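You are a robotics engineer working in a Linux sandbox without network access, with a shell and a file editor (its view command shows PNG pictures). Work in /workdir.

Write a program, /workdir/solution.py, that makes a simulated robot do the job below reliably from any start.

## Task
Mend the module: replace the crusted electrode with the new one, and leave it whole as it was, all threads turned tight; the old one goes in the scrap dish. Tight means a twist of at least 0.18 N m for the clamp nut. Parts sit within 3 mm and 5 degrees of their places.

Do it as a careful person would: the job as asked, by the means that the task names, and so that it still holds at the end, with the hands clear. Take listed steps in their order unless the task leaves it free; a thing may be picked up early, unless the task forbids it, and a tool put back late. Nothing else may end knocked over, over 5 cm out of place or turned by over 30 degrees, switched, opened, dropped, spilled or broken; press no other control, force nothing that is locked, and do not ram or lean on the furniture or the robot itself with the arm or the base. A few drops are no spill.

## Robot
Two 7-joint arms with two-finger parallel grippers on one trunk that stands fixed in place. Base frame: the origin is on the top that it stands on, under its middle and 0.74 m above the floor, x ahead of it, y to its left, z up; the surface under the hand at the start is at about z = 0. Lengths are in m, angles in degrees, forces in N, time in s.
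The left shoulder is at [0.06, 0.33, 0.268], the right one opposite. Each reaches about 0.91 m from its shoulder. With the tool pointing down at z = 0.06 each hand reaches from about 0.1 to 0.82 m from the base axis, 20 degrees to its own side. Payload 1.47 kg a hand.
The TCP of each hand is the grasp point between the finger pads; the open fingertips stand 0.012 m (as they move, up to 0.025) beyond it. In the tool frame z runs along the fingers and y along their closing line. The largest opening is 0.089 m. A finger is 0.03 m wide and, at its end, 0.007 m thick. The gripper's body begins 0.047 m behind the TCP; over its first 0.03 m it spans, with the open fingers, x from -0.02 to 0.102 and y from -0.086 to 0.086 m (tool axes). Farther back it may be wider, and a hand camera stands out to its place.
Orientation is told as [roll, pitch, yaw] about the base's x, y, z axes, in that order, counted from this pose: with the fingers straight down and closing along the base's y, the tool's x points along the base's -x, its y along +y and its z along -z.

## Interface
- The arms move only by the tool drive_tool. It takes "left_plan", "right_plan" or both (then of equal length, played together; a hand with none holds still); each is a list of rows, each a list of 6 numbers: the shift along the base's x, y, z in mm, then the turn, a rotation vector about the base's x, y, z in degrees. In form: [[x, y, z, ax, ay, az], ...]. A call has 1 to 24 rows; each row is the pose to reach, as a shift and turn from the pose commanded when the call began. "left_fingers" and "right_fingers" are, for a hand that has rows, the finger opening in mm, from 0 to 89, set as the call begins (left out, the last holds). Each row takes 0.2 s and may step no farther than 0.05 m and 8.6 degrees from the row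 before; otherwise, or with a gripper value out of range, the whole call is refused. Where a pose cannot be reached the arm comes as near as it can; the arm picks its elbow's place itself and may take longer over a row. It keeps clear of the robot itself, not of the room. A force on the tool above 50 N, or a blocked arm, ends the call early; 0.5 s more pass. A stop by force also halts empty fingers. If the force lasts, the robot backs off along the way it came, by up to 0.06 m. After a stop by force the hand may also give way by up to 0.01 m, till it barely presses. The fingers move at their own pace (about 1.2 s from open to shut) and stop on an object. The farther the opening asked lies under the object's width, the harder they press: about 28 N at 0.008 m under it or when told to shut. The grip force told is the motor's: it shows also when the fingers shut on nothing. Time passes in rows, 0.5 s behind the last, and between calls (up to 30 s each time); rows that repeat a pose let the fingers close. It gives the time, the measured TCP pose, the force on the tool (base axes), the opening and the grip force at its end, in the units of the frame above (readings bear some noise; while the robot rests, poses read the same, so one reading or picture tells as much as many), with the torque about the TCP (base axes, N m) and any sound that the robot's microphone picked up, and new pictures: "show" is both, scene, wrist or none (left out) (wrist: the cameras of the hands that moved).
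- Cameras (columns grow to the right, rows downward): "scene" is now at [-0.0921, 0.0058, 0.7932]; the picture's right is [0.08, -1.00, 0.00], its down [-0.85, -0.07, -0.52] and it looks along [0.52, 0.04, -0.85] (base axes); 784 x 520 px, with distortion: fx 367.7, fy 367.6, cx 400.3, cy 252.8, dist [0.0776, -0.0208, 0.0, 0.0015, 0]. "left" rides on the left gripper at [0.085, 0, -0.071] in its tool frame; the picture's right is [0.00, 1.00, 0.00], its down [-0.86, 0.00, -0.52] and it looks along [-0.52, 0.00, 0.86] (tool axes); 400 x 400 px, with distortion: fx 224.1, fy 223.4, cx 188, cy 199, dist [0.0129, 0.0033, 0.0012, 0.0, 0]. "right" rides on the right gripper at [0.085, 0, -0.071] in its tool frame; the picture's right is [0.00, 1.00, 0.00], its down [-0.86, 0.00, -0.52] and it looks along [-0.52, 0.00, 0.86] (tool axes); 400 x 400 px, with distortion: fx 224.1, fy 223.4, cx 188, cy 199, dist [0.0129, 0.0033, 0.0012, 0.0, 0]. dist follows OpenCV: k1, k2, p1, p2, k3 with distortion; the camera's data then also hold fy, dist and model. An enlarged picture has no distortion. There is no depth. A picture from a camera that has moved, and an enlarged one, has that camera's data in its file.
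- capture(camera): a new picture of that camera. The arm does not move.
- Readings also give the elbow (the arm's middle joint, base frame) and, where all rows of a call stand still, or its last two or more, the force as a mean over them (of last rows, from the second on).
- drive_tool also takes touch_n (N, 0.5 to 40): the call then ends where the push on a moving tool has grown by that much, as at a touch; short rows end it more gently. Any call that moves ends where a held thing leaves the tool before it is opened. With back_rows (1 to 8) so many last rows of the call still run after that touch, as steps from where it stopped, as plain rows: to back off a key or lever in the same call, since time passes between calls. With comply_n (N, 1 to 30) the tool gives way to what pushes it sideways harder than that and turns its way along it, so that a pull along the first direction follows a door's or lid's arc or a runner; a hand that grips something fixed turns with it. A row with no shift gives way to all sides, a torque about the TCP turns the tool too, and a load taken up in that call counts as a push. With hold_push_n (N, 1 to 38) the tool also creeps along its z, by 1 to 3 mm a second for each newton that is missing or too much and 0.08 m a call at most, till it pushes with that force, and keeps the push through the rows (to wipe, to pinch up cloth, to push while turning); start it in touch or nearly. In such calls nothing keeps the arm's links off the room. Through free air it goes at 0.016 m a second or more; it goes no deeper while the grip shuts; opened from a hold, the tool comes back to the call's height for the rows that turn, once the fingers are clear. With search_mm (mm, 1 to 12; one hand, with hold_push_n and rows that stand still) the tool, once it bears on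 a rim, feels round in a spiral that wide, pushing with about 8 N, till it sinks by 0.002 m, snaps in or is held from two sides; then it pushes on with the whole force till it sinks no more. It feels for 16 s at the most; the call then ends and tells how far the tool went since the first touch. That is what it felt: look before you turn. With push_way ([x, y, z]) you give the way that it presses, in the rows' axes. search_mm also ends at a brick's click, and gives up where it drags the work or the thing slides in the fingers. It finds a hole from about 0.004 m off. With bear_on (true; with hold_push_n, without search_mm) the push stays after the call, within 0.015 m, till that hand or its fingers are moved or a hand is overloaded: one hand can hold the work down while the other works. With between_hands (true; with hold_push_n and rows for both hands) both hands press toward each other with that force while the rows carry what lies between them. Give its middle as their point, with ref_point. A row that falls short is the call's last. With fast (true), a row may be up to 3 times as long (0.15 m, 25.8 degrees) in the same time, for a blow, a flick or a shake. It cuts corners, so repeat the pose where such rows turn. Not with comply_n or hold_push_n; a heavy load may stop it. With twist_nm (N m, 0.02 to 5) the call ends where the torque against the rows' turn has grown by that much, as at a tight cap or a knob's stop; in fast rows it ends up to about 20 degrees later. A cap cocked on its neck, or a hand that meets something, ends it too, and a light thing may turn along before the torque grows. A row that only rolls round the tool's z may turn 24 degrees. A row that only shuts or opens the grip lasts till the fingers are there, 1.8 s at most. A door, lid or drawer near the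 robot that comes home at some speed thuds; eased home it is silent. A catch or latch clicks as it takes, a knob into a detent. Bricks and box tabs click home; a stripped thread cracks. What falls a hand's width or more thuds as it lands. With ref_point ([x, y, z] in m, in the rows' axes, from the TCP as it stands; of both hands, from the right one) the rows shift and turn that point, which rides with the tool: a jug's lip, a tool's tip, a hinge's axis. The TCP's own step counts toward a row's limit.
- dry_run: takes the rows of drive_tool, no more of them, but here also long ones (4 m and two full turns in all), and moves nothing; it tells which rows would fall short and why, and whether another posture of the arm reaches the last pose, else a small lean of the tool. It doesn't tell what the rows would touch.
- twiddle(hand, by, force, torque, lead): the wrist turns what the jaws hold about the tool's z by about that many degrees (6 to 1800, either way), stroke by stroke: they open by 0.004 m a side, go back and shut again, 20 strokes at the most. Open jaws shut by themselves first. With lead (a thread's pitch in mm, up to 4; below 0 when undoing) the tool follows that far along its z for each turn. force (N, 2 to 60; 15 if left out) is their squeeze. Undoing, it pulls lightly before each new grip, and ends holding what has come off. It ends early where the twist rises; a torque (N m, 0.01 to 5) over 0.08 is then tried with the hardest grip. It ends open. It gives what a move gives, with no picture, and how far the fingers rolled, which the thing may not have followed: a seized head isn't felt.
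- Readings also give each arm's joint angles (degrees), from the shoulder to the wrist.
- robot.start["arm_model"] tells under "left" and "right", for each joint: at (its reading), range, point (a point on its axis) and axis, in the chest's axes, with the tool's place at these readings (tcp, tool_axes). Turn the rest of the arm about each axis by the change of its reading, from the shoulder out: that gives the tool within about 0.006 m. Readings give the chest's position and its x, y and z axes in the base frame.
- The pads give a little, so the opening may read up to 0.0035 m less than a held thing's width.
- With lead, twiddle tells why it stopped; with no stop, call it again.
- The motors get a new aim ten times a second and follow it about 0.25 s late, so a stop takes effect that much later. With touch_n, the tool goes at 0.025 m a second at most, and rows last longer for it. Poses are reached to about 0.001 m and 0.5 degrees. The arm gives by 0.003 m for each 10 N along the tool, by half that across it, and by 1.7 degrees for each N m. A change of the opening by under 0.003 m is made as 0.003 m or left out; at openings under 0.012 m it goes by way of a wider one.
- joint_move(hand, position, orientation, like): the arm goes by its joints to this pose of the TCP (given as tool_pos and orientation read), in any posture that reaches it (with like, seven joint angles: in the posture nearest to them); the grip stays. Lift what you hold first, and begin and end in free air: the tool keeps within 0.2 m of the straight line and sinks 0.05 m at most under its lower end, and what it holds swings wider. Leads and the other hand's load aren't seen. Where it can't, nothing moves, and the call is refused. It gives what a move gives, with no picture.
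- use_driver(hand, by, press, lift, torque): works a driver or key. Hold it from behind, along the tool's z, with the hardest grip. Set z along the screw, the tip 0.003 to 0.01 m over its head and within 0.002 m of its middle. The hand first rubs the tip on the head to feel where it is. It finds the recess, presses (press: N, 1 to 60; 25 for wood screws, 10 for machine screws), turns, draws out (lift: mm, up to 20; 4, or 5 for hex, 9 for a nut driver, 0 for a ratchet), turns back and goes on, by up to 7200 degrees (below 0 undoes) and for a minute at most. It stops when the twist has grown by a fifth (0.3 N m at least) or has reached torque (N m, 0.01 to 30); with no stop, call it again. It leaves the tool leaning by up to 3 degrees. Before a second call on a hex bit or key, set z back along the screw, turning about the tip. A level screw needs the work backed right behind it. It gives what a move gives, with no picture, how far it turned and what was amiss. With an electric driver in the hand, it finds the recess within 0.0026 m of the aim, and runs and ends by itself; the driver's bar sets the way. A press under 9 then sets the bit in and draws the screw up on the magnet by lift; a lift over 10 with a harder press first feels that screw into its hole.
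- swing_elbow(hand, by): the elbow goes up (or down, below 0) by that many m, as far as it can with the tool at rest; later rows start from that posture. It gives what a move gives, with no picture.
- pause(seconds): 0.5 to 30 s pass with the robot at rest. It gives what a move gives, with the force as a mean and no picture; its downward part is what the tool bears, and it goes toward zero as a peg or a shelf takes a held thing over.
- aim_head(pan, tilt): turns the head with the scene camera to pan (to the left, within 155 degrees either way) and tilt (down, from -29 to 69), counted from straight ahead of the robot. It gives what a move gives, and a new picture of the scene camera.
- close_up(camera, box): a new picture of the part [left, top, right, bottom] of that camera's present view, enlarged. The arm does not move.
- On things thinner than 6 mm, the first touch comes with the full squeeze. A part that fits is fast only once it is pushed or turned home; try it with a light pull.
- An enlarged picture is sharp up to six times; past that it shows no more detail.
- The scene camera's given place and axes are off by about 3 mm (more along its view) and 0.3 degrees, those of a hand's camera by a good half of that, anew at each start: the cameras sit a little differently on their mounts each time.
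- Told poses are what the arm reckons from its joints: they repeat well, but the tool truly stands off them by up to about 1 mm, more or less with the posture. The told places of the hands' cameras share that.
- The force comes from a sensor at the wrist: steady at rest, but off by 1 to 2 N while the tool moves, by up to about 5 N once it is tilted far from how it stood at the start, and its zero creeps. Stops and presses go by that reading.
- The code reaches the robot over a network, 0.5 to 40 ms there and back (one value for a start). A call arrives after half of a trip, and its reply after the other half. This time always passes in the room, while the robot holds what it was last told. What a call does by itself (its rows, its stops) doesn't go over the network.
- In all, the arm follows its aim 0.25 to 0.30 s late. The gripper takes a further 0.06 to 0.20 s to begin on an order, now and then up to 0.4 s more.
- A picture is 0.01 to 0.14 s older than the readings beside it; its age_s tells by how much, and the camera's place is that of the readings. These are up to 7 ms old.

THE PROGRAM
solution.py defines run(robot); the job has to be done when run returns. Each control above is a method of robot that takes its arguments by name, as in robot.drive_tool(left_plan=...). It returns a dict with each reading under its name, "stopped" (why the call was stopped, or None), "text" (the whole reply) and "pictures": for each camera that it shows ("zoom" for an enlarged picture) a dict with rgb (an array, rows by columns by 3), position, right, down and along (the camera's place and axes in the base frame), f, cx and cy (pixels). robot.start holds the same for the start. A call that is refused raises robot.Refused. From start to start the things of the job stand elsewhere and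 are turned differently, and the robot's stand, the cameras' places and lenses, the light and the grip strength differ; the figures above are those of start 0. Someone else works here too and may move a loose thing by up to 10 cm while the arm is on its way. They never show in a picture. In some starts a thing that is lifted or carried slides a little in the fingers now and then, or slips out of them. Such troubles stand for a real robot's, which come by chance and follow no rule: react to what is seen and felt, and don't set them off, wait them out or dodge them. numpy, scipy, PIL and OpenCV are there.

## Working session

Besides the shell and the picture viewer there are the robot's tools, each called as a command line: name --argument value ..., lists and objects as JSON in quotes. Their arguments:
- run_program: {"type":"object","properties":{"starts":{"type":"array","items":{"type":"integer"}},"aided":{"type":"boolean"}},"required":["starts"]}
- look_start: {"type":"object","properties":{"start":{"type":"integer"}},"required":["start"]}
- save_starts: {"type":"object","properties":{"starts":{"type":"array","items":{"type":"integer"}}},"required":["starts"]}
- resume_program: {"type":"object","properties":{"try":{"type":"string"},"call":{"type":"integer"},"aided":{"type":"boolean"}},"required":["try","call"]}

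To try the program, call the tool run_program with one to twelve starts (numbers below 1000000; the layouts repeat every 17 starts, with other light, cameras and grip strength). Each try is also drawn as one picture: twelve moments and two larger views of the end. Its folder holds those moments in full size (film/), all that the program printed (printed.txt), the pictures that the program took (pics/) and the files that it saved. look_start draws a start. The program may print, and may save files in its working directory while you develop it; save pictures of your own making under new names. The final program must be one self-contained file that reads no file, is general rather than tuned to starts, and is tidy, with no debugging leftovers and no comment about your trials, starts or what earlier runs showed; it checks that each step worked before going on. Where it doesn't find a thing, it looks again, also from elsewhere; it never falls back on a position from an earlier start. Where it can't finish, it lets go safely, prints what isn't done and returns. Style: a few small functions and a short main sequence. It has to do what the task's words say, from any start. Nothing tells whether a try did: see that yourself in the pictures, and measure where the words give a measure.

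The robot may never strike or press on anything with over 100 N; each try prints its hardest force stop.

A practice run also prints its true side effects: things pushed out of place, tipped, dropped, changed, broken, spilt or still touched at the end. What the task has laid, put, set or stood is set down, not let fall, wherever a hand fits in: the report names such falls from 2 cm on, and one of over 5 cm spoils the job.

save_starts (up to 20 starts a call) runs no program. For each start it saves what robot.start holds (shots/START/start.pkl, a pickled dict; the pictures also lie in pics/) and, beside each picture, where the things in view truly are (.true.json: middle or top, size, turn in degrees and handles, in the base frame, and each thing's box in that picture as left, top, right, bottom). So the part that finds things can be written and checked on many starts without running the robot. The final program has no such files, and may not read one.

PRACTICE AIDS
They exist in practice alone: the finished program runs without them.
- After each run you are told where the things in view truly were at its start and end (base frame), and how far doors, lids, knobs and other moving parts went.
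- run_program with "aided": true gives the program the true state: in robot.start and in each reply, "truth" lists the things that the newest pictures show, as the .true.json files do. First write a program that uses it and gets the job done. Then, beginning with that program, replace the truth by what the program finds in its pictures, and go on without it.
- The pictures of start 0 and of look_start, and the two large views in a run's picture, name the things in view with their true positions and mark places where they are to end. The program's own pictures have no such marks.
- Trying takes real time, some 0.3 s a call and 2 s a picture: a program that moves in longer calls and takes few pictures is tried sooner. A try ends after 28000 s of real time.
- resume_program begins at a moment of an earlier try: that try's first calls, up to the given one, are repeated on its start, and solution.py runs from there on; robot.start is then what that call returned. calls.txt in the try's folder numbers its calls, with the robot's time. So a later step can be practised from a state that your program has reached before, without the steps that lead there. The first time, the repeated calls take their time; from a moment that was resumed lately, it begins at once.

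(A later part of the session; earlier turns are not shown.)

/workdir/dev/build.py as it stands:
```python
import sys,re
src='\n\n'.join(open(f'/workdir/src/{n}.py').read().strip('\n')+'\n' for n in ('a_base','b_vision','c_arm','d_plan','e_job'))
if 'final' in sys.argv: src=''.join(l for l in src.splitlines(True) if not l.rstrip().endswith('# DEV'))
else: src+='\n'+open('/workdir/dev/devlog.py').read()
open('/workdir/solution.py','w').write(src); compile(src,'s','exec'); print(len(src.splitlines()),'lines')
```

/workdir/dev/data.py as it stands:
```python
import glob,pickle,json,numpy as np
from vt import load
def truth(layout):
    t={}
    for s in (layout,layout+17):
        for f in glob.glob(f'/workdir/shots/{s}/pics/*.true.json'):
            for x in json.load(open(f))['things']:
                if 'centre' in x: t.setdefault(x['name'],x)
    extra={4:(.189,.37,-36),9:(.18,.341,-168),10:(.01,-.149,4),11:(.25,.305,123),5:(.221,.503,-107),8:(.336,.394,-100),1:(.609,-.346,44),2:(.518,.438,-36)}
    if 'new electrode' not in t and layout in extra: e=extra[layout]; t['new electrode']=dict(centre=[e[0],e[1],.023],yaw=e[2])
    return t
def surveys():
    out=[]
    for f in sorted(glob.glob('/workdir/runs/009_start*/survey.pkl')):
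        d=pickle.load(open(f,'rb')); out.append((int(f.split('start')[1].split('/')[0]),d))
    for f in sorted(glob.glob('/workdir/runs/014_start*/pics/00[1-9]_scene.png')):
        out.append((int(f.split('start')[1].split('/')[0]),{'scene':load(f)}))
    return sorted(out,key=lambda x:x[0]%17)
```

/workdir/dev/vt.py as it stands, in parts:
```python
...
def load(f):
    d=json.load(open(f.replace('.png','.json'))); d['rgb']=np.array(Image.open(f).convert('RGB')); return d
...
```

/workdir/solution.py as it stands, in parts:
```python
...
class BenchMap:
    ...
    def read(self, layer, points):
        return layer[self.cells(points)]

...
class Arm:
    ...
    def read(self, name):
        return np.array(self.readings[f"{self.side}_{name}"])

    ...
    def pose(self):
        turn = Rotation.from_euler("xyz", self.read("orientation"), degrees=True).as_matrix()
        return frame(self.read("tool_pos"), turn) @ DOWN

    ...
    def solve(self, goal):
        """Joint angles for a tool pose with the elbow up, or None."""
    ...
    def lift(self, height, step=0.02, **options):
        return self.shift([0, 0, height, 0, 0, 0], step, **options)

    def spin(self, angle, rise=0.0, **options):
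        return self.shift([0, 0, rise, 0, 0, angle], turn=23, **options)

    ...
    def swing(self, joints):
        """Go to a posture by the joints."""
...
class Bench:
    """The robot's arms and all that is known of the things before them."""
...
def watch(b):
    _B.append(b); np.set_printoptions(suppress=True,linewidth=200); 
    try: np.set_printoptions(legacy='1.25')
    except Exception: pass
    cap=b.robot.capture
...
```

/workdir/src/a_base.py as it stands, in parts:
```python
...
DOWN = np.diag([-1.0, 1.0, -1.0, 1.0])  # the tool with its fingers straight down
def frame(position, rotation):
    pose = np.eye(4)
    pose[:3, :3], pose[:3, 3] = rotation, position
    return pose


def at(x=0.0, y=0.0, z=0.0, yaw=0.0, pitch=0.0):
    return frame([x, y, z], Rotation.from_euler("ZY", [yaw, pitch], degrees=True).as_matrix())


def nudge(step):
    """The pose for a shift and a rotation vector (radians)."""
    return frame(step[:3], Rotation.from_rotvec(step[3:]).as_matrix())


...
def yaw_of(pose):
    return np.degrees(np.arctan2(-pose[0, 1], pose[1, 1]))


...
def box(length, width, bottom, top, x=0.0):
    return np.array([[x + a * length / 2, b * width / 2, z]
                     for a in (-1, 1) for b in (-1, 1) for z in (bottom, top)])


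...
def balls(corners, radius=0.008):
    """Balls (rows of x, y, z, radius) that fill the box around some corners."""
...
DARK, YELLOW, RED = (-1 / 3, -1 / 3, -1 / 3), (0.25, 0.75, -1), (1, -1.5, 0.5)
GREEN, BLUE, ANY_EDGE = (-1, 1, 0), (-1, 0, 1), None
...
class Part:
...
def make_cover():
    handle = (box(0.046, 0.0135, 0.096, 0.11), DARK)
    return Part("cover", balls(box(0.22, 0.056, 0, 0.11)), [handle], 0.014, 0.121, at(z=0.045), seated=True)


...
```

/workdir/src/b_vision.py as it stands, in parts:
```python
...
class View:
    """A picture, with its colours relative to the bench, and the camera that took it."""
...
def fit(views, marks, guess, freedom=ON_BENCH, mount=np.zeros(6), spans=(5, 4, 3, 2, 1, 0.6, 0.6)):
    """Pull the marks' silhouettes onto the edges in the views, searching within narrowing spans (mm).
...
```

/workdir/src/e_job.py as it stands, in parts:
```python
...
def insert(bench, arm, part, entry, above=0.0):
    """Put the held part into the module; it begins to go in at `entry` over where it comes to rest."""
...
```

```bash
cd /workdir; grep -v travel runs/017_start0/log.txt | cut -c1-170
```

```text
   0.0 == find the parts
  13.3 hunt module ['0.90 0.477 -0.039', '0.85 0.478 -0.036', '0.82 0.481 -0.035']
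  13.3 hunt dish ['0.77 0.230 -0.070', '0.71 0.224 -0.072', '0.67 0.227 -0.071', '0.48 0.228 -0.058', '0.46 0.221 -0.085']
  13.3 hunt new electrode ['1.00 0.733 0.098', '1.00 0.731 0.096', '1.00 0.730 0.091', '0.98 0.731 0.096', '0.94 0.733 0.097', '0.64 0.730 0.091']
  13.3 worker left
  13.3 == measure the module
  31.1 locate module [0.83 0.66 1.   1.  ] 0.87 (1.1 1.3 0.0 | -0.0 0.0 0.3) truth err -0.0 1.1 yaw 0.3 z 0.061 tilt 0
  45.8 calibrate [0.48 0.39 0.98 1.  ] (1.4 0.5 0.1 | 0.0 -0.2 -0.1) truth err 0.3 0.6 yaw 0.4 z 0.061 tilt 0
  45.8 == take the cover off
  53.4 locate module [0.79 0.91 1.   1.  ] 0.92 (0.5 0.1 0.0 | -0.0 -0.0 0.0) truth err 0.9 0.6 yaw 0.4 z 0.061 tilt 0
  54.1 locate module [0.75 0.85 1.   1.  ] 0.9 (-0.0 0.4 0.0 | -0.0 -0.0 -0.0) truth err 0.9 1.0 yaw 0.4 z 0.061 tilt 0
  59.7 at grip (-0.5 0.2 0.1 | -0.1 -0.5 -0.4)
  61.3 gap cover 0.0141 27.8 [ 0.2 -3.2  0. ]
  61.3 hold cover [0.49] (3.2 0.1 -0.0 | -0.0 0.0 -0.2) (0.4 0.0 0.1 | 0.5 0.4 -0.0)
  77.4 set_down cover True (-0.1 0.2 -0.3 | -0.2 0.1 -0.1)
  81.1 == take a nut off
  85.0 locate module [0.9  0.65 1.  ] 0.85 (-1.2 0.6 0.0 | -0.0 0.0 -0.0) truth err 0.7 0.6 yaw 0.4 z 0.061 tilt 0
  99.5 straddle -26.381625464735322 293.6183745352647 [0.97] (0.2 0.4 0.7 | -0.0 -0.0 -0.1)
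 106.5 gap nut 0.0273 27.8 [ 1.  -0.6  0.5]
 115.9 gap nut 0.0279 16.8 [ 0.5 -0.8  0. ]
 125.5 gap nut 0.0275 16.9 [-0.1 -0.6  0.1]
 135.4 gap nut 0.0273 16.2 [ 0.3 -0.3  0.3]
 145.0 gap nut 0.0279 16.1 [-0.2 -0.5  0.2]
 154.8 gap nut 0.0275 16.9 [-0.5 -0.7  0.1]
 164.5 gap nut 0.0273 16.3 [-0.4 -0.8  0. ]
 174.1 gap nut 0.0279 16.4 [ 0.2 -0.7  0.3]
 178.8 gap nut 0.0279 27.4 [ 0.2 -0.6  0.4]
 180.3 tug 8 None [-0.1 -0.8  0.2]
 180.3 hold nut [1.] (-0.9 0.1 -0.0 | 0.0 -0.0 -1.1) (0.0 0.0 0.0 | 0.0 -0.1 -0.0)
 200.2 set_down nut True (0.4 -0.6 -0.1 | -0.2 0.1 0.1)
 204.9 == take a nut off
 212.5 locate module [0.86 1.  ] 0.93 (0.6 0.0 -0.0 | -0.0 0.0 -0.0) truth err 1.3 0.6 yaw 0.3 z 0.061 tilt 0
 223.1 straddle -17.492776241609732 302.5072237583903 [0.93] (-0.5 -0.1 0.6 | -0.0 -0.0 -0.9)
 230.5 gap nut 0.0279 28.1 [ 0.6 -0.6 -0.1]
 239.9 gap nut 0.0279 16.2 [-0.2 -0.7  0.3]
 249.5 gap nut 0.0273 15.9 [ 0.2 -0.9  0.1]
 258.9 gap nut 0.0279 16.7 [-0.1 -0.3 -0.1]
 269.1 gap nut 0.0279 16.9 [ 0.1 -0.6  0.1]
 278.7 gap nut 0.0268 16.5 [ 0.  -0.9  0. ]
 288.2 gap nut 0.0279 16.4 [-0.1 -0.8  0.1]
 297.8 gap nut 0.0279 16.4 [ 0.  -0.5  0.4]
 302.5 gap nut 0.0279 27.2 [-0.3 -0.9  0. ]
 304.1 tug 8 None [-0.2 -0.7  0.1]
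 304.1 hold nut [1.] (-0.4 0.0 -0.0 | -0.0 0.0 1.1) (-0.0 0.0 -0.0 | -0.1 -0.2 -0.0)
 318.8 set_down nut True (0.3 -0.2 -0.2 | 0.2 0.1 -0.1)
 323.5 == take the bar off
 331.2 locate module [0.94] 0.94 (-0.4 -0.0 -0.0 | 0.0 -0.0 0.1) truth err 0.9 0.6 yaw 0.4 z 0.061 tilt 0
 333.8 locate module [0.76] 0.76 (0.0 0.3 -0.0 | 0.0 -0.0 -180.0) truth err 0.9 0.8 yaw 0.4 z 0.061 tilt 0
 337.4 at grip (0.1 0.2 -0.7 | 0.1 0.1 0.1)
 339.0 gap bar 0.02 27.9 [-0.5 -0.4 -0.1]
 339.0 hold bar [0.85 0.88 0.91] (0.2 0.3 0.0 | -0.0 -0.0 0.1) (0.2 0.0 0.0 | 0.1 -0.1 0.0)
 355.0 set_down bar True (-0.3 -0.8 -0.0 | 0.3 -0.2 0.2)
 359.6 == find the crusted electrode
 365.2 locate module [0.71 0.   0.46 0.  ] 0.86 (-0.0 0.2 0.0 | 0.0 0.0 180.0) truth err 0.9 1.1 yaw 0.4 z 0.061 tilt 0
 365.2 direction [array([0.71, 0.  , 0.46, 0.  ]), array([0.58, 0.9 , 1.  , 0.94])]
 365.2 == scrap the crusted electrode
 374.5 locate module [0.62 0.94 1.   0.94] 0.88 (-0.3 -0.0 -0.0 | -0.0 0.0 -0.0) truth err 0.6 1.0 yaw 0.3 z 0.061 tilt 0
 377.7 locate module [0.46 0.94 1.   0.94] 0.83 (0.3 0.3 -0.0 | -0.0 0.0 -0.0) truth err 0.8 1.3 yaw 0.3 z 0.061 tilt 0
 383.7 at grip (-0.5 -0.2 -0.5 | 0.0 0.1 -0.1)
 385.3 gap crusted electrode 0.026 28.4 [-0.1 -0.3  0.3]
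 385.3 hold crusted electrode [0.81] (0.6 0.6 -0.0 | -0.0 -0.0 -0.5) (-0.3 0.0 -0.4 | -0.3 -0.0 -0.0)
 390.0 locate dish [0.83] 0.83 (-4.4 -3.7 -0.0 | -0.0 0.0 -1.2) truth err -0.0 -0.0 yaw 0.2 z 0.013 tilt 0
 401.0 set_down crusted electrode True (0.3 -0.7 -0.3 | 0.0 -0.1 0.1)
 405.3 == fit the new electrode
 409.3 locate new electrode [1.] 1.0 (-0.7 -3.6 -0.0 | 0.0 0.0 1.7) truth err 0.7 1.4 yaw -0.1 z 0.023 tilt 0
 414.6 locate new electrode [1.] 1.0 (0.2 -0.8 -0.0 | 0.0 0.0 -0.0) truth err 0.9 0.5 yaw -0.2 z 0.023 tilt 0
 420.4 at grip (0.1 -0.6 0.2 | -0.2 -0.1 -0.3)
 422.0 gap new electrode 0.026 28.0 [-0.3 -0.7  0.2]
 422.0 hold new electrode [0.92] (-0.0 0.5 0.0 | 0.0 0.0 -0.4) (-0.1 0.0 -0.3 | 0.1 -0.2 0.0)
 427.5 locate module [0.58 1.   1.   1.  ] 0.9 (-0.5 -0.6 -0.0 | -0.0 -0.0 0.0) truth err 0.3 0.7 yaw 0.3 z 0.061 tilt 0
 427.5 hold new electrode [1.] (-2.2 0.5 1.3 | 0.0 -2.5 0.1) (-0.2 0.5 -0.3 | 0.1 -0.2 -0.4)
 441.4 work_in new electrode (-0.2 -0.4 0.8 | -0.3 0.0 0.3) [-0.9 -1.3  0.1]
 441.4 work_in new electrode (-0.2 -0.4 0.8 | -0.3 0.0 0.3) [-0.9 -1.3  0.1]
 441.4 work_in new electrode (-0.2 -0.4 0.8 | -0.3 0.0 0.3) [-0.9 -1.3  0.1]
 445.3 == put the bar on
 448.5 locate bar [1. 1. 1.] 1.0 (0.1 -0.5 -0.0 | -0.0 -0.0 0.1) truth err 0.9 -0.1 yaw 0.2 z 0.006 tilt 0
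 455.9 locate bar [1.  1.  0.9] 0.97 (-0.2 -0.3 -0.0 | -0.0 -0.0 0.0) truth err 0.7 -0.5 yaw 0.3 z 0.006 tilt 0
 461.3 at grip (0.3 -0.1 -1.1 | 0.3 -0.3 0.4)
 462.8 gap bar 0.02 27.2 [-0.2 -0.3  0.4]
 462.8 hold bar [1.   1.   0.91] (-0.4 0.2 -0.0 | -0.0 0.0 0.1) (-0.3 -0.0 -0.7 | -0.4 -0.2 -0.0)
 469.6 locate module [0.65 1.   0.15 0.52] 0.58 (0.3 -0.0 0.0 | 0.0 -0.0 0.1) truth err 0.6 0.7 yaw 0.4 z 0.061 tilt 0
 469.6 hold bar [1.   0.85 0.87] (0.4 0.5 0.1 | 0.0 0.5 -0.1) (-0.6 0.2 -0.7 | -0.4 -0.2 0.1)
 482.4 work_in bar (-0.7 -0.0 12.0 | -0.2 -0.3 -0.1) [-0.1 -0.6 -0.5]
 485.9 work_in bar (0.0 -0.8 0.3 | 0.1 -0.5 0.2) [0.  0.3 2.3]
 485.9 work_in bar (0.0 -0.8 0.3 | 0.1 -0.5 0.2) [0.  0.3 2.3]
 489.5 == put a nut on
 494.3 locate nut [1.] 1.0 (-1.1 0.9 0.0 | 0.0 -0.0 0.2) truth err 0.2 0.2 yaw 86.3 z 0.008 tilt 0
 500.7 locate nut [1.] 1.0 (0.3 0.9 0.0 | 0.0 -0.0 0.7) truth err 0.6 1.1 yaw 87.0 z 0.008 tilt 0
 506.3 at grip (0.2 0.1 0.2 | -0.5 -0.3 -0.2)
 507.6 gap nut 0.0279 27.4 [-0.4 -0.2  1.2]
 507.6 hold nut [1.] (0.1 0.4 -0.0 | 0.0 0.0 0.3) (0.0 -0.0 0.7 | -0.3 0.2 0.0)
 512.6 locate module [0.88] 0.88 (0.2 -0.1 -0.0 | -0.0 0.0 -0.2) truth err 0.8 0.6 yaw 0.2 z 0.061 tilt 0
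 512.6 hold nut [1.] (0.4 0.5 -0.9 | 0.0 -0.3 0.0) (0.1 0.4 0.7 | -0.3 0.2 0.3)
 520.1 work_in nut (0.1 -0.2 4.5 | 0.0 0.1 0.1) [-0.2  0.3  0.9]
 525.4 work_in nut (-0.4 -0.6 1.0 | 0.5 0.7 -0.5) [-0.6 -0.5  0.5]
 525.4 work_in nut (-0.4 -0.6 1.0 | 0.5 0.7 -0.5) [-0.6 -0.5  0.5]
 528.8 == tighten it
 531.1 locate module [0.82 0.5 ] 0.66 (-2.6 1.0 0.0 | 0.0 0.0 0.1) truth err -1.7 1.6 yaw 0.4 z 0.061 tilt 0
 543.7 straddle -26.50151944627825 293.4984805537217 [0.99] (2.6 -0.7 0.3 | -0.0 -0.0 -0.1)
 548.9 gap nut 0.0279 16.5 [0.8 0.2 0.5]
 552.7 stroke 0 -317 4.9 -0.03 None
 559.3 gap nut 0.0275 15.9 [ 0.4 -0.1  0.4]
 564.0 stroke 1 -316 2.8 0.0 None
 570.1 gap nut 0.0275 16.4 [-0.1  1.1  2.3]
 574.2 stroke 2 -316 1.2 0.0 None
 581.2 gap nut 0.0275 16.5 [ 0.3 -0.5  0.5]
 585.7 stroke 3 -315 -0.4 -0.01 None
 592.0 gap nut 0.0275 16.4 [ 0.5 -0.6  0.4]
 596.7 stroke 4 -316 -0.6 0.0 None
 603.0 gap nut 0.0275 16.4 [-0.2 -0.2  0.2]
 608.8 stroke 5 -315 -1.6 -0.04 None
 616.0 gap nut 0.0275 16.2 [0.2 0.  0.4]
 620.1 stroke 6 -238 -1.5 -0.19 stopped in row 13 (left hand): the torqu
 625.0 gap nut 0.0273 27.8 [ 1.2 -0.9  0.1]
 626.6 tight 1 0.29 -0.03 [ 0.5 -0.5  0.6]
 629.9 == put a nut on
 637.3 locate nut [1.] 1.0 (-0.9 0.1 -0.0 | 0.0 0.0 0.8) truth err -0.7 -0.1 yaw -86.3 z 0.008 tilt 0
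 643.7 locate nut [1.] 1.0 (0.7 0.1 0.0 | -0.0 -0.0 -1.5) truth err 0.0 0.0 yaw -87.8 z 0.008 tilt 0
 649.3 at grip (0.8 0.3 0.6 | -0.1 0.0 0.4)
 650.9 gap nut 0.0279 27.7 [-0.1 -0.2  0.1]
 650.9 hold nut [1.] (-0.1 0.2 -0.0 | 0.0 0.0 1.1) (0.7 0.0 0.6 | -0.1 -0.0 -0.0)
 660.6 locate module [0.71 1.  ] 0.86 (2.2 -1.0 -0.0 | 0.0 0.0 -0.1) truth err 0.5 0.6 yaw 0.3 z 0.061 tilt 0
 660.6 hold nut [1.] (-0.3 -0.2 -0.4 | 0.0 -0.4 0.0) (0.5 0.2 0.6 | -0.1 0.0 1.1)
 670.9 work_in nut (0.4 0.0 1.0 | 0.0 -0.3 0.2) [ 0.  -0.2  0.6]
 670.9 work_in nut (0.4 0.0 1.0 | 0.0 -0.3 0.2) [ 0.  -0.2  0.6]
 670.9 work_in nut (0.4 0.0 1.0 | 0.0 -0.3 0.2) [ 0.  -0.2  0.6]
 674.3 == tighten it
 677.3 locate module [0.9  0.48 0.15] 0.51 (0.8 -0.1 0.0 | 0.0 0.0 0.0) truth err 1.3 0.5 yaw 0.3 z 0.061 tilt 0
 695.1 straddle -17.506096862810466 302.49390313718953 [0.96] (-0.5 0.3 0.9 | -0.0 -0.0 0.2)
 702.7 gap nut 0.0273 16.3 [-0.1 -0.4  0.4]
 708.3 stroke 0 -296 4.0 -0.01 None
 714.8 gap nut 0.0273 16.4 [-0.6  0.   0.4]
 718.5 stroke 1 -296 1.4 -0.02 None
 724.6 gap nut 0.0273 16.7 [ 0.5 -0.6  0.5]
 730.8 stroke 2 -277 -0.8 -0.02 None
 737.2 gap nut 0.0273 16.6 [ 3.7 -4.   0.4]
 741.6 stroke 3 -276 -0.8 -0.01 None
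 748.1 gap nut 0.0275 16.2 [ 1.3 -3.6  0.4]
 752.4 stroke 4 -276 -1.5 0.0 None
 759.3 gap nut 0.0279 16.5 [-0.2 -0.2  0.4]
 762.5 stroke 5 -276 -0.8 0.0 None
 769.1 gap nut 0.0275 16.1 [ 1.5 -2.5  0.5]
 772.2 stroke 6 -276 -1.0 0.0 None
 778.3 gap nut 0.0273 16.5 [ 1.5 -2.3  0.7]
 780.3 stroke 7 -93 -0.3 -0.23 stopped in row 6 (left hand): the torque
 784.6 gap nut 0.0275 28.5 [-2.1  1.8  0.8]
 788.4 tight 4 0.29 -0.02 [-2.8  2.2  0.8]
 791.9 == put the cover on
 799.6 locate cover [0.83] 0.83 (1.6 -1.2 0.0 | 0.0 0.0 0.3) truth err 1.3 0.6 yaw 0.2 z 0.055 tilt 0
 802.3 locate cover [0.9] 0.9 (1.7 0.1 -0.0 | 0.0 0.0 -0.0) truth err 3.0 0.6 yaw 0.1 z 0.055 tilt 0
 807.9 at grip (0.1 0.4 0.0 | 0.1 0.4 -0.3)
 809.5 gap cover 0.0141 28.2 [-0.5 -0.3  0.6]
 809.5 hold cover [0.69] (0.5 0.6 -0.0 | 0.0 0.0 0.1) (0.7 0.0 -0.1 | -0.1 0.4 0.0)
 815.9 locate module [0.79 1.   1.  ] 0.93 (-1.0 -0.4 0.0 | 0.0 -0.0 -0.3) truth err 0.3 1.1 yaw 0.0 z 0.061 tilt 0
 815.9 hold cover [0.62] (-2.3 -0.3 -1.4 | -0.0 -1.4 0.0) (1.2 0.6 -0.1 | -0.1 0.4 0.1)
 828.7 work_in cover (0.7 -0.3 4.8 | 0.2 -0.1 -0.2) [-0.6  0.  -1.1]
 846.0 work_in cover (4.6 -0.2 3.2 | 0.1 1.5 0.5) [-1.7 -2.3  1.9]
 851.4 work_in cover (4.6 -0.4 2.7 | -0.1 1.6 0.3) [-1.8 -3.4  3.8]
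 851.4 SETBACK the cover does not go in
 857.9 locate module [0.79 1.   1.  ] 0.93 (-0.1 0.2 0.0 | 0.0 -0.0 -0.0) truth err 0.1 1.3 yaw -0.0 z 0.061 tilt 0
 857.9 hold cover [0.68] (-2.3 -0.3 -0.7 | -0.0 -1.4 0.0) (-1.1 0.3 -1.5 | -0.1 -1.0 0.1)
 870.3 work_in cover (0.4 0.5 11.0 | -0.1 0.1 -0.0) [-0.7  0.  -1.2]
 887.8 work_in cover (1.4 -1.0 3.3 | 0.2 -0.7 -0.3) [ 1.2 -0.9  4.4]
 893.2 work_in cover (2.2 -0.7 3.0 | 0.1 -0.6 -0.7) [ 2.5 -1.7  4. ]
 893.2 SETBACK the cover does not go in
 899.6 locate module [0.78 1.   1.  ] 0.93 (0.2 -0.4 0.0 | -0.0 0.0 -0.0) truth err 0.4 0.8 yaw -0.1 z 0.061 tilt 0
 899.6 hold cover [0.69] (-1.0 0.6 -1.3 | 0.1 -1.6 0.3) (-3.4 0.1 -2.2 | -0.2 -2.4 0.2)
 912.5 work_in cover (-0.1 -0.4 6.7 | -0.1 -0.3 -0.3) [ 0.1 -0.5 -0.2]
 920.8 work_in cover (5.4 -1.9 4.2 | 0.6 1.4 0.5) [ 0.   0.4 -0.8]
 926.1 work_in cover (5.6 -1.9 4.0 | 0.4 1.4 0.1) [-1.4  2.   4. ]
 926.1 SETBACK the cover does not go in
 932.4 locate module [0.82 1.   1.  ] 0.94 (-0.1 0.4 0.0 | 0.0 -0.0 -0.0) truth err 0.2 1.3 yaw -0.1 z 0.061 tilt 0
 932.4 hold cover [0.64] (-2.7 -0.2 -0.0 | -0.0 -0.9 0.1) (-4.4 0.7 -3.5 | -0.1 -4.0 0.5)
 942.6 work_in cover (-0.1 -0.1 7.0 | -0.0 0.3 -0.1) [-0.3 -0.6 -1. ]
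 956.5 work_in cover (5.4 -0.3 4.7 | -0.2 2.2 -0.6) [-0.5 -0.7 -0.5]
 961.9 work_in cover (4.9 -1.3 3.8 | -0.1 1.8 -0.6) [-3.6 -0.5  5.1]
 961.9 SETBACK the cover does not go in
```

View /workdir/runs/017_start0/film.png

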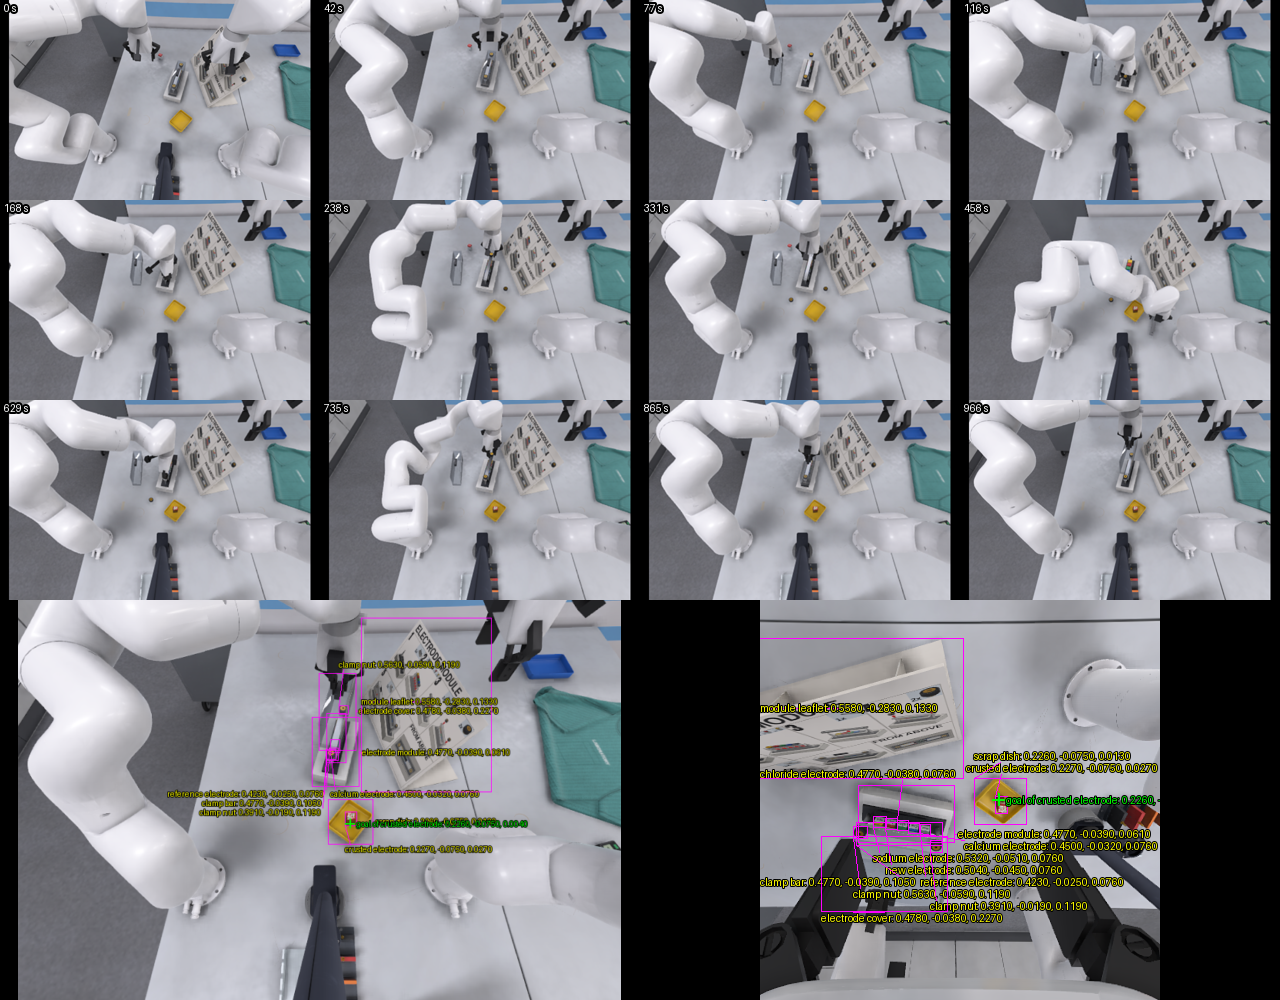

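```bash
cd /workdir; ls runs/017_start0/pics/*_left.png | tail -22 | tr '\n' ' '; cat > dev/t5.py <<'E'
import sys,glob; sys.path.insert(0,'dev')
from t2 import *
fs=sorted(glob.glob('runs/017_start0/pics/*_left.png'))
corr=nudge(np.array([1.4e-3,.5e-3,.1e-3,0,np.radians(-.2),np.radians(-.1)]))
ims=[]
for f in fs[-7:-3]:
    p=load(f); v=View(p,corr); im=cv2.resize(p['rgb'],None,fx=2,fy=2,interpolation=cv2.INTER_CUBIC)
    ims.append(cv2.convertScaleAbs(im,alpha=1.6)[:, 150:620])
cv2.imwrite('/tmp/m.png',np.hstack(ims)[...,::-1])
E
python3 dev/t5.py
```

```text
runs/017_start0/pics/315_left.png runs/017_start0/pics/323_left.png runs/017_start0/pics/328_left.png runs/017_start0/pics/341_left.png runs/017_start0/pics/347_left.png runs/017_start0/pics/350_left.png runs/017_start0/pics/353_left.png runs/017_start0/pics/396_left.png runs/017_start0/pics/398_left.png runs/017_start0/pics/406_left.png runs/017_start0/pics/410_left.png runs/017_start0/pics/424_left.png runs/017_start0/pics/429_left.png runs/017_start0/pics/432_left.png runs/017_start0/pics/435_left.png runs/017_start0/pics/490_left.png runs/017_start0/pics/492_left.png runs/017_start0/pics/500_left.png runs/017_start0/pics/504_left.png runs/017_start0/pics/519_left.png runs/017_start0/pics/534_left.png runs/017_start0/pics/549_left.png 
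```

View /tmp/m.png

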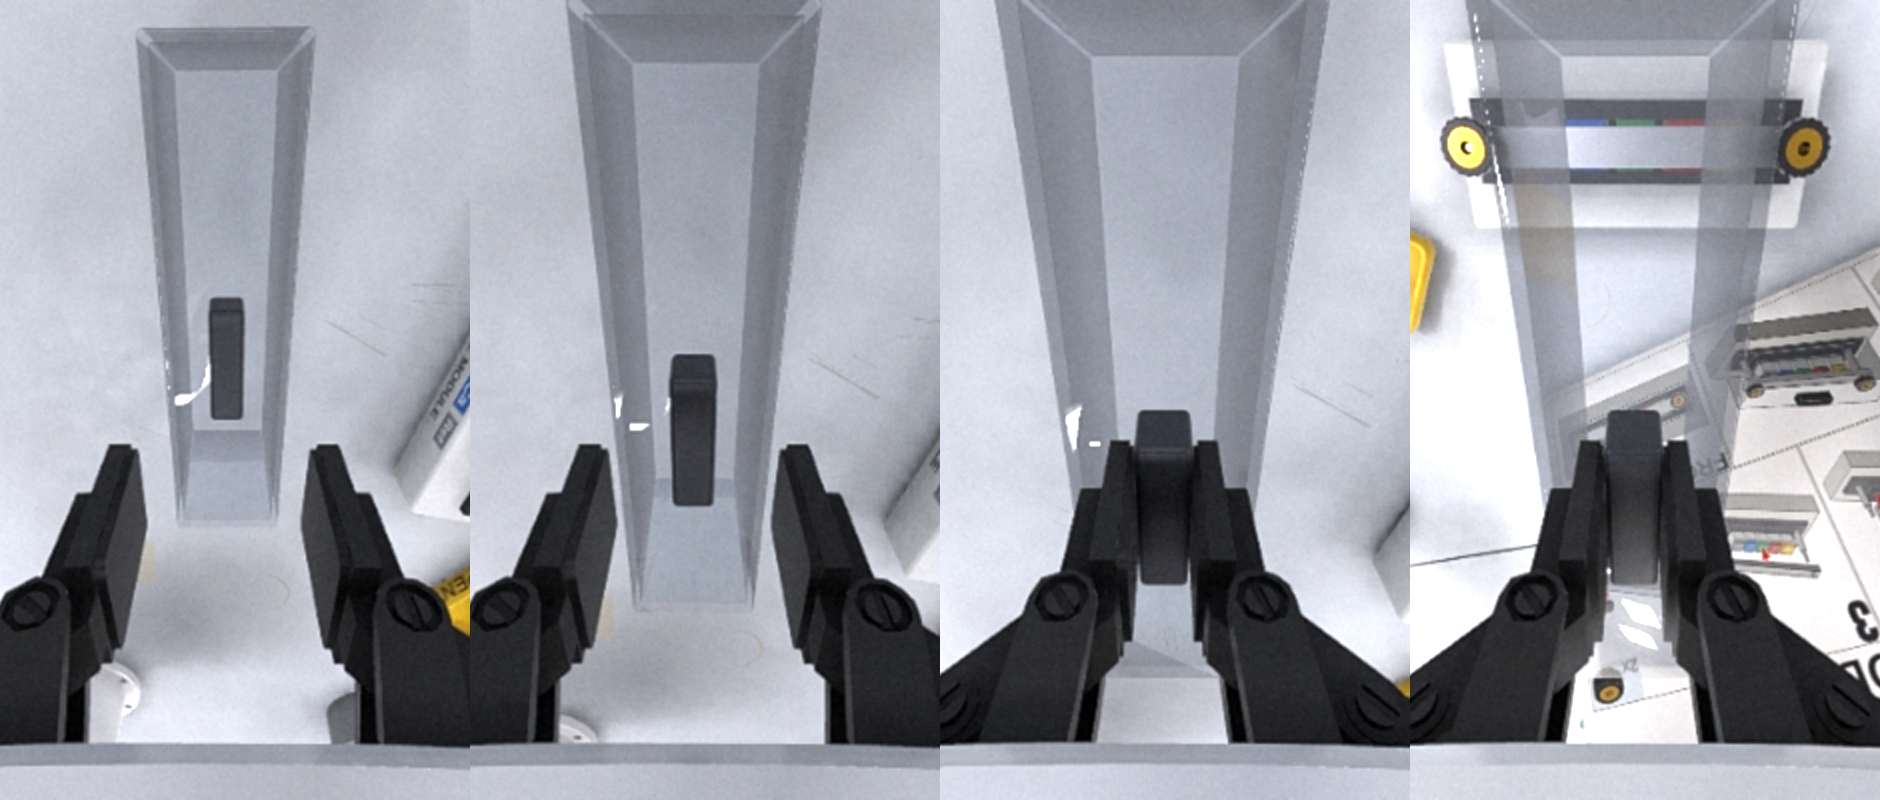

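```bash
cd /workdir; cat > dev/t5.py <<'E'
import sys,glob; sys.path.insert(0,'dev')
from t2 import *
np.set_printoptions(precision=4,suppress=True)
corr=nudge(np.array([1.4e-3,.5e-3,.1e-3,0,np.radians(-.2),np.radians(-.1)]))
views=[View(load(f'runs/017_start0/pics/{n}_left.png'),corr) for n in (490,492,500)]
c=views[2].camera; tool=c@np.linalg.inv(frame([.085,0,-.071],np.array([[0,1,0],[-.86,0,-.52],[-.52,0,.86]]).T))
print(tool[:3,3], [v.camera[2,3] for v in views])
P=at(*tool[:2,3],0,yaw_of(tool))
for zb in (.096,.094,.092,.09):
  for L in (.046,.048,.05):
    m=[(box(L,.0138,zb,.11),DARK)]
    r=[fit([v],m,P) for v in views]
    print(zb,L,[round(1000*(np.linalg.inv(P)@p)[0,3],1) for p,_,_ in r],[f.round(2)[0] for _,f,_ in r])
for name,m in (('foot',[(box(.22,.056,0,0),ANY_EDGE)]),('foot in',[(box(.216,.052,0,0),ANY_EDGE)]),('foot in light',[(box(.216,.052,0,0),tuple(-np.array(DARK)))]),('foot light',[(box(.22,.056,0,0),tuple(-np.array(DARK)))]),('foot light',[(box(.215,.051,0,0),tuple(-np.array(DARK)))]),('top',[(box(.22,.056,0,.094),DARK)]),('top',[(box(.22,.056,0,.096),DARK)]),('top',[(box(.22,.056,0,.092),DARK)])):
    r=[fit([v],m,P) for v in views]
    print(name,[(1000*(np.linalg.inv(P)@p)[:2,3]).round(1) for p,_,_ in r],[f.round(2)[0] for _,f,_ in r])
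E
python3 dev/t5.py
```

```text
[0.5231 0.1679 0.1209] [np.float64(0.27027593675880374), np.float64(0.22057217022971454), np.float64(0.19087567025234514)]
0.096 0.046 [np.float64(1.7), np.float64(0.3), np.float64(-0.4)] [np.float64(0.83), np.float64(0.81), np.float64(0.59)]
0.096 0.048 [np.float64(2.2), np.float64(1.8), np.float64(1.4)] [np.float64(0.88), np.float64(0.88), np.float64(0.54)]
0.096 0.05 [np.float64(2.5), np.float64(1.9), np.float64(1.7)] [np.float64(0.94), np.float64(0.88), np.float64(0.66)]
0.094 0.046 [np.float64(2.4), np.float64(2.1), np.float64(1.4)] [np.float64(0.83), np.float64(0.83), np.float64(0.61)]
0.094 0.048 [np.float64(2.8), np.float64(2.3), np.float64(2.2)] [np.float64(1.0), np.float64(0.96), np.float64(0.73)]
0.094 0.05 [np.float64(3.2), np.float64(2.9), np.float64(2.8)] [np.float64(0.88), np.float64(0.83), np.float64(0.63)]
0.092 0.046 [np.float64(2.8), np.float64(2.5), np.float64(2.4)] [np.float64(0.83), np.float64(0.83), np.float64(0.67)]
0.092 0.048 [np.float64(3.1), np.float64(2.8), np.float64(3.1)] [np.float64(0.98), np.float64(0.92), np.float64(0.68)]
0.092 0.05 [np.float64(3.9), np.float64(3.8), np.float64(4.2)] [np.float64(0.88), np.float64(0.85), np.float64(0.6)]
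0.09 0.046 [np.float64(3.2), np.float64(3.1), np.float64(3.6)] [np.float64(0.85), np.float64(1.0), np.float64(0.71)]
0.09 0.048 [np.float64(3.5), np.float64(3.7), np.float64(4.4)] [np.float64(0.98), np.float64(0.88), np.float64(0.62)]
0.09 0.05 [np.float64(4.6), np.float64(4.8), np.float64(5.5)] [np.float64(0.85), np.float64(0.85), np.float64(0.61)]
foot [array([0.4, 1.9]), array([0.4, 1.8]), array([-1.1,  1.7])] [np.float32(0.51), np.float32(0.34), np.float32(0.36)]
foot in [array([ 3.9, -1.1]), array([ 3.7, -1.1]), array([ 3.7, -0.9])] [np.float32(0.56), np.float32(0.3), np.float32(0.28)]
foot in light [array([ 3.9, -1.1]), array([ 3.7, -1.1]), array([ 3.7, -1.5])] [np.float64(0.54), np.float64(0.3), np.float64(0.23)]
foot light [array([0.4, 1.9]), array([0.2, 1.9]), array([-1.1,  1.7])] [np.float64(0.51), np.float64(0.45), np.float64(0.32)]
foot light [array([ 3.4, -1. ]), array([ 3.2, -1.1]), array([ 3.2, -1.2])] [np.float64(0.98), np.float64(0.93), np.float64(0.69)]
top [array([ 3.7, -0.8]), array([-1.1, -0.7]), array([-1.8, -1.3])] [np.float64(0.68), np.float64(0.33), np.float64(0.22)]
top [array([ 4. , -0.9]), array([-4.1, -0.8]), array([-5.9, -0.6])] [np.float64(0.35), np.float64(0.06), np.float64(0.22)]
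top [array([ 3.4, -0.8]), array([ 2. , -0.8]), array([ 2.2, -0.8])] [np.float64(0.93), np.float64(0.83), np.float64(0.6)]
```

```bash
cd /workdir; python3 - <<'E'
s=open('/workdir/src/a_base.py').read()
s=s.replace('''    handle = (box(0.046, 0.0135, 0.096, 0.11), DARK)
    return Part("cover", balls(box(0.22, 0.056, 0, 0.11)), [handle], 0.014, 0.121, at(z=0.045), seated=True)''','''    hood, handle, mouth = box(0.22, 0.056, 0, 0.092), box(0.0475, 0.0138, 0.092, 0.11), box(0.215, 0.051, 0, 0)
    return Part("cover", balls(np.r_[hood, handle]), [(handle, DARK), (hood, ANY_EDGE), (mouth, ANY_EDGE)],
                0.014, 0.121, at(z=0.045), seated=True)''')
open('/workdir/src/a_base.py','w').write(s)
E
python3 dev/build.py; cat >> solution.py <<'E'

def run(robot):
    b=Bench(robot); watch(b); np.set_printoptions(precision=0)
    for arm in b.arms: arm.lift(0.43-arm.pose[2,3],0.04)
    for arm in b.arms: arm.swing(arm.solve(arm.home))
    a=b.arms[0]
    for r,z in ((0.25,0.14),(0.45,0.14),(0.62,0.14)):
      for amp in (90,120,150):
        a.swing(a.solve(at(0.06+r,0.33,z,180)@DOWN)); q0=a.joints
        out=[]
        a.spin(amp); out.append(a.joints-q0)
        for k in range(2):
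            a.spin(-2*amp); out.append(a.joints-q0); a.spin(2*amp); out.append(a.joints-q0)
        print(r,amp,' '.join('(%d %d %d %d)'%tuple(o[[0,2,4,6]]) for o in out),a.read('elbow')*1000)
        a.spin(-amp)
E
```

```text
1122 lines
```

run_program --starts '[0]' --aided true

```text
start 0: the program ran to its end; ended at 155 s after 67 calls; force stops 0; side effects: none; picture: runs/018_start0/film.png
truly, at the start (base frame, m): electrode module middle [0.478, -0.039, 0.061], turned 167.0 degrees; sodium electrode middle [0.533, -0.051, 0.076], turned 167.0 degrees; new electrode middle [0.732, 0.093, 0.023], turned -27.0 degrees; chloride electrode middle [0.478, -0.039, 0.076], turned 167.0 degrees; calcium electrode middle [0.451, -0.033, 0.076], turned 167.0 degrees; reference electrode middle [0.424, -0.027, 0.076], turned 167.0 degrees; clamp bar middle [0.478, -0.039, 0.105], turned 167.0 degrees; clamp nut middle [0.564, -0.058, 0.119], turned 167.0 degrees; clamp nut middle [0.392, -0.02, 0.119], turned 167.0 degrees; electrode cover middle [0.478, -0.039, 0.1], turned 167.0 degrees; crusted electrode middle [0.506, -0.045, 0.076], turned 167.0 degrees; dish top [0.226, -0.074, 0.004], turned 142.0 degrees; module leaflet middle [0.558, -0.283, 0.133], turned -166.0 degrees; scrap dish middle [0.226, -0.074, 0.013], turned 142.0 degrees
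truly, at the end (base frame, m): electrode module middle [0.478, -0.039, 0.061], turned 167.0 degrees; sodium electrode middle [0.533, -0.051, 0.076], turned 167.0 degrees; new electrode middle [0.732, 0.093, 0.023], turned -27.0 degrees; chloride electrode middle [0.478, -0.039, 0.076], turned 167.0 degrees; calcium electrode middle [0.451, -0.033, 0.076], turned 167.0 degrees; reference electrode middle [0.424, -0.027, 0.076], turned 167.0 degrees; clamp bar middle [0.478, -0.039, 0.105], turned 167.0 degrees; clamp nut middle [0.564, -0.058, 0.119], turned 167.0 degrees; clamp nut middle [0.392, -0.02, 0.119], turned 167.0 degrees; electrode cover middle [0.478, -0.039, 0.1], turned 167.0 degrees; crusted electrode middle [0.506, -0.045, 0.076], turned 167.0 degrees; dish top [0.226, -0.074, 0.004], turned 142.0 degrees; module leaflet middle [0.558, -0.283, 0.133], turned -166.0 degrees
0.25 90 (-18 19 15 77) (18 -19 -15 -77) (-18 19 15 77) (18 -19 -15 -77) (-18 19 15 77) [-85. 264. 519.]
0.25 120 (-24 25 20 103) (24 -26 -21 -103) (-24 26 21 103) (24 -26 -21 -103) (-24 26 21 103) [-83. 240. 513.]
0.25 150 (-30 31 26 129) (30 -32 -26 -129) (-30 32 26 128) (30 -32 -26 -129) (-30 32 26 128) [-80. 217. 505.]
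0.45 90 (2 -2 0 89) (-2 2 0 -89) (2 -2 0 90) (-2 2 0 -90) (2 -2 0 90) [127. 329. 558.]
0.45 120 (3 -3 0 120) (-3 3 0 -120) (3 -3 0 120) (-3 3 0 -119) (3 -3 0 119) [128. 329. 558.]
0.45 150 (3 -4 0 149) (-4 3 0 -150) (3 -3 0 149) (-4 4 0 -150) (3 -4 0 149) [127. 329. 558.]
0.62 90 (11 -15 10 84) (-12 16 -10 -84) (11 -15 10 83) (-12 16 -10 -84) (12 -15 10 84) [266. 301. 481.]
0.62 120 (15 -21 13 111) (-16 21 -13 -112) (15 -21 14 111) (-16 21 -13 -112) (15 -21 13 112) [267. 291. 478.]
0.62 150 (19 -26 17 140) (-20 26 -17 -140) (19 -26 17 139) (-19 26 -17 -140) (19 -26 17 139) [267. 281. 477.]
```

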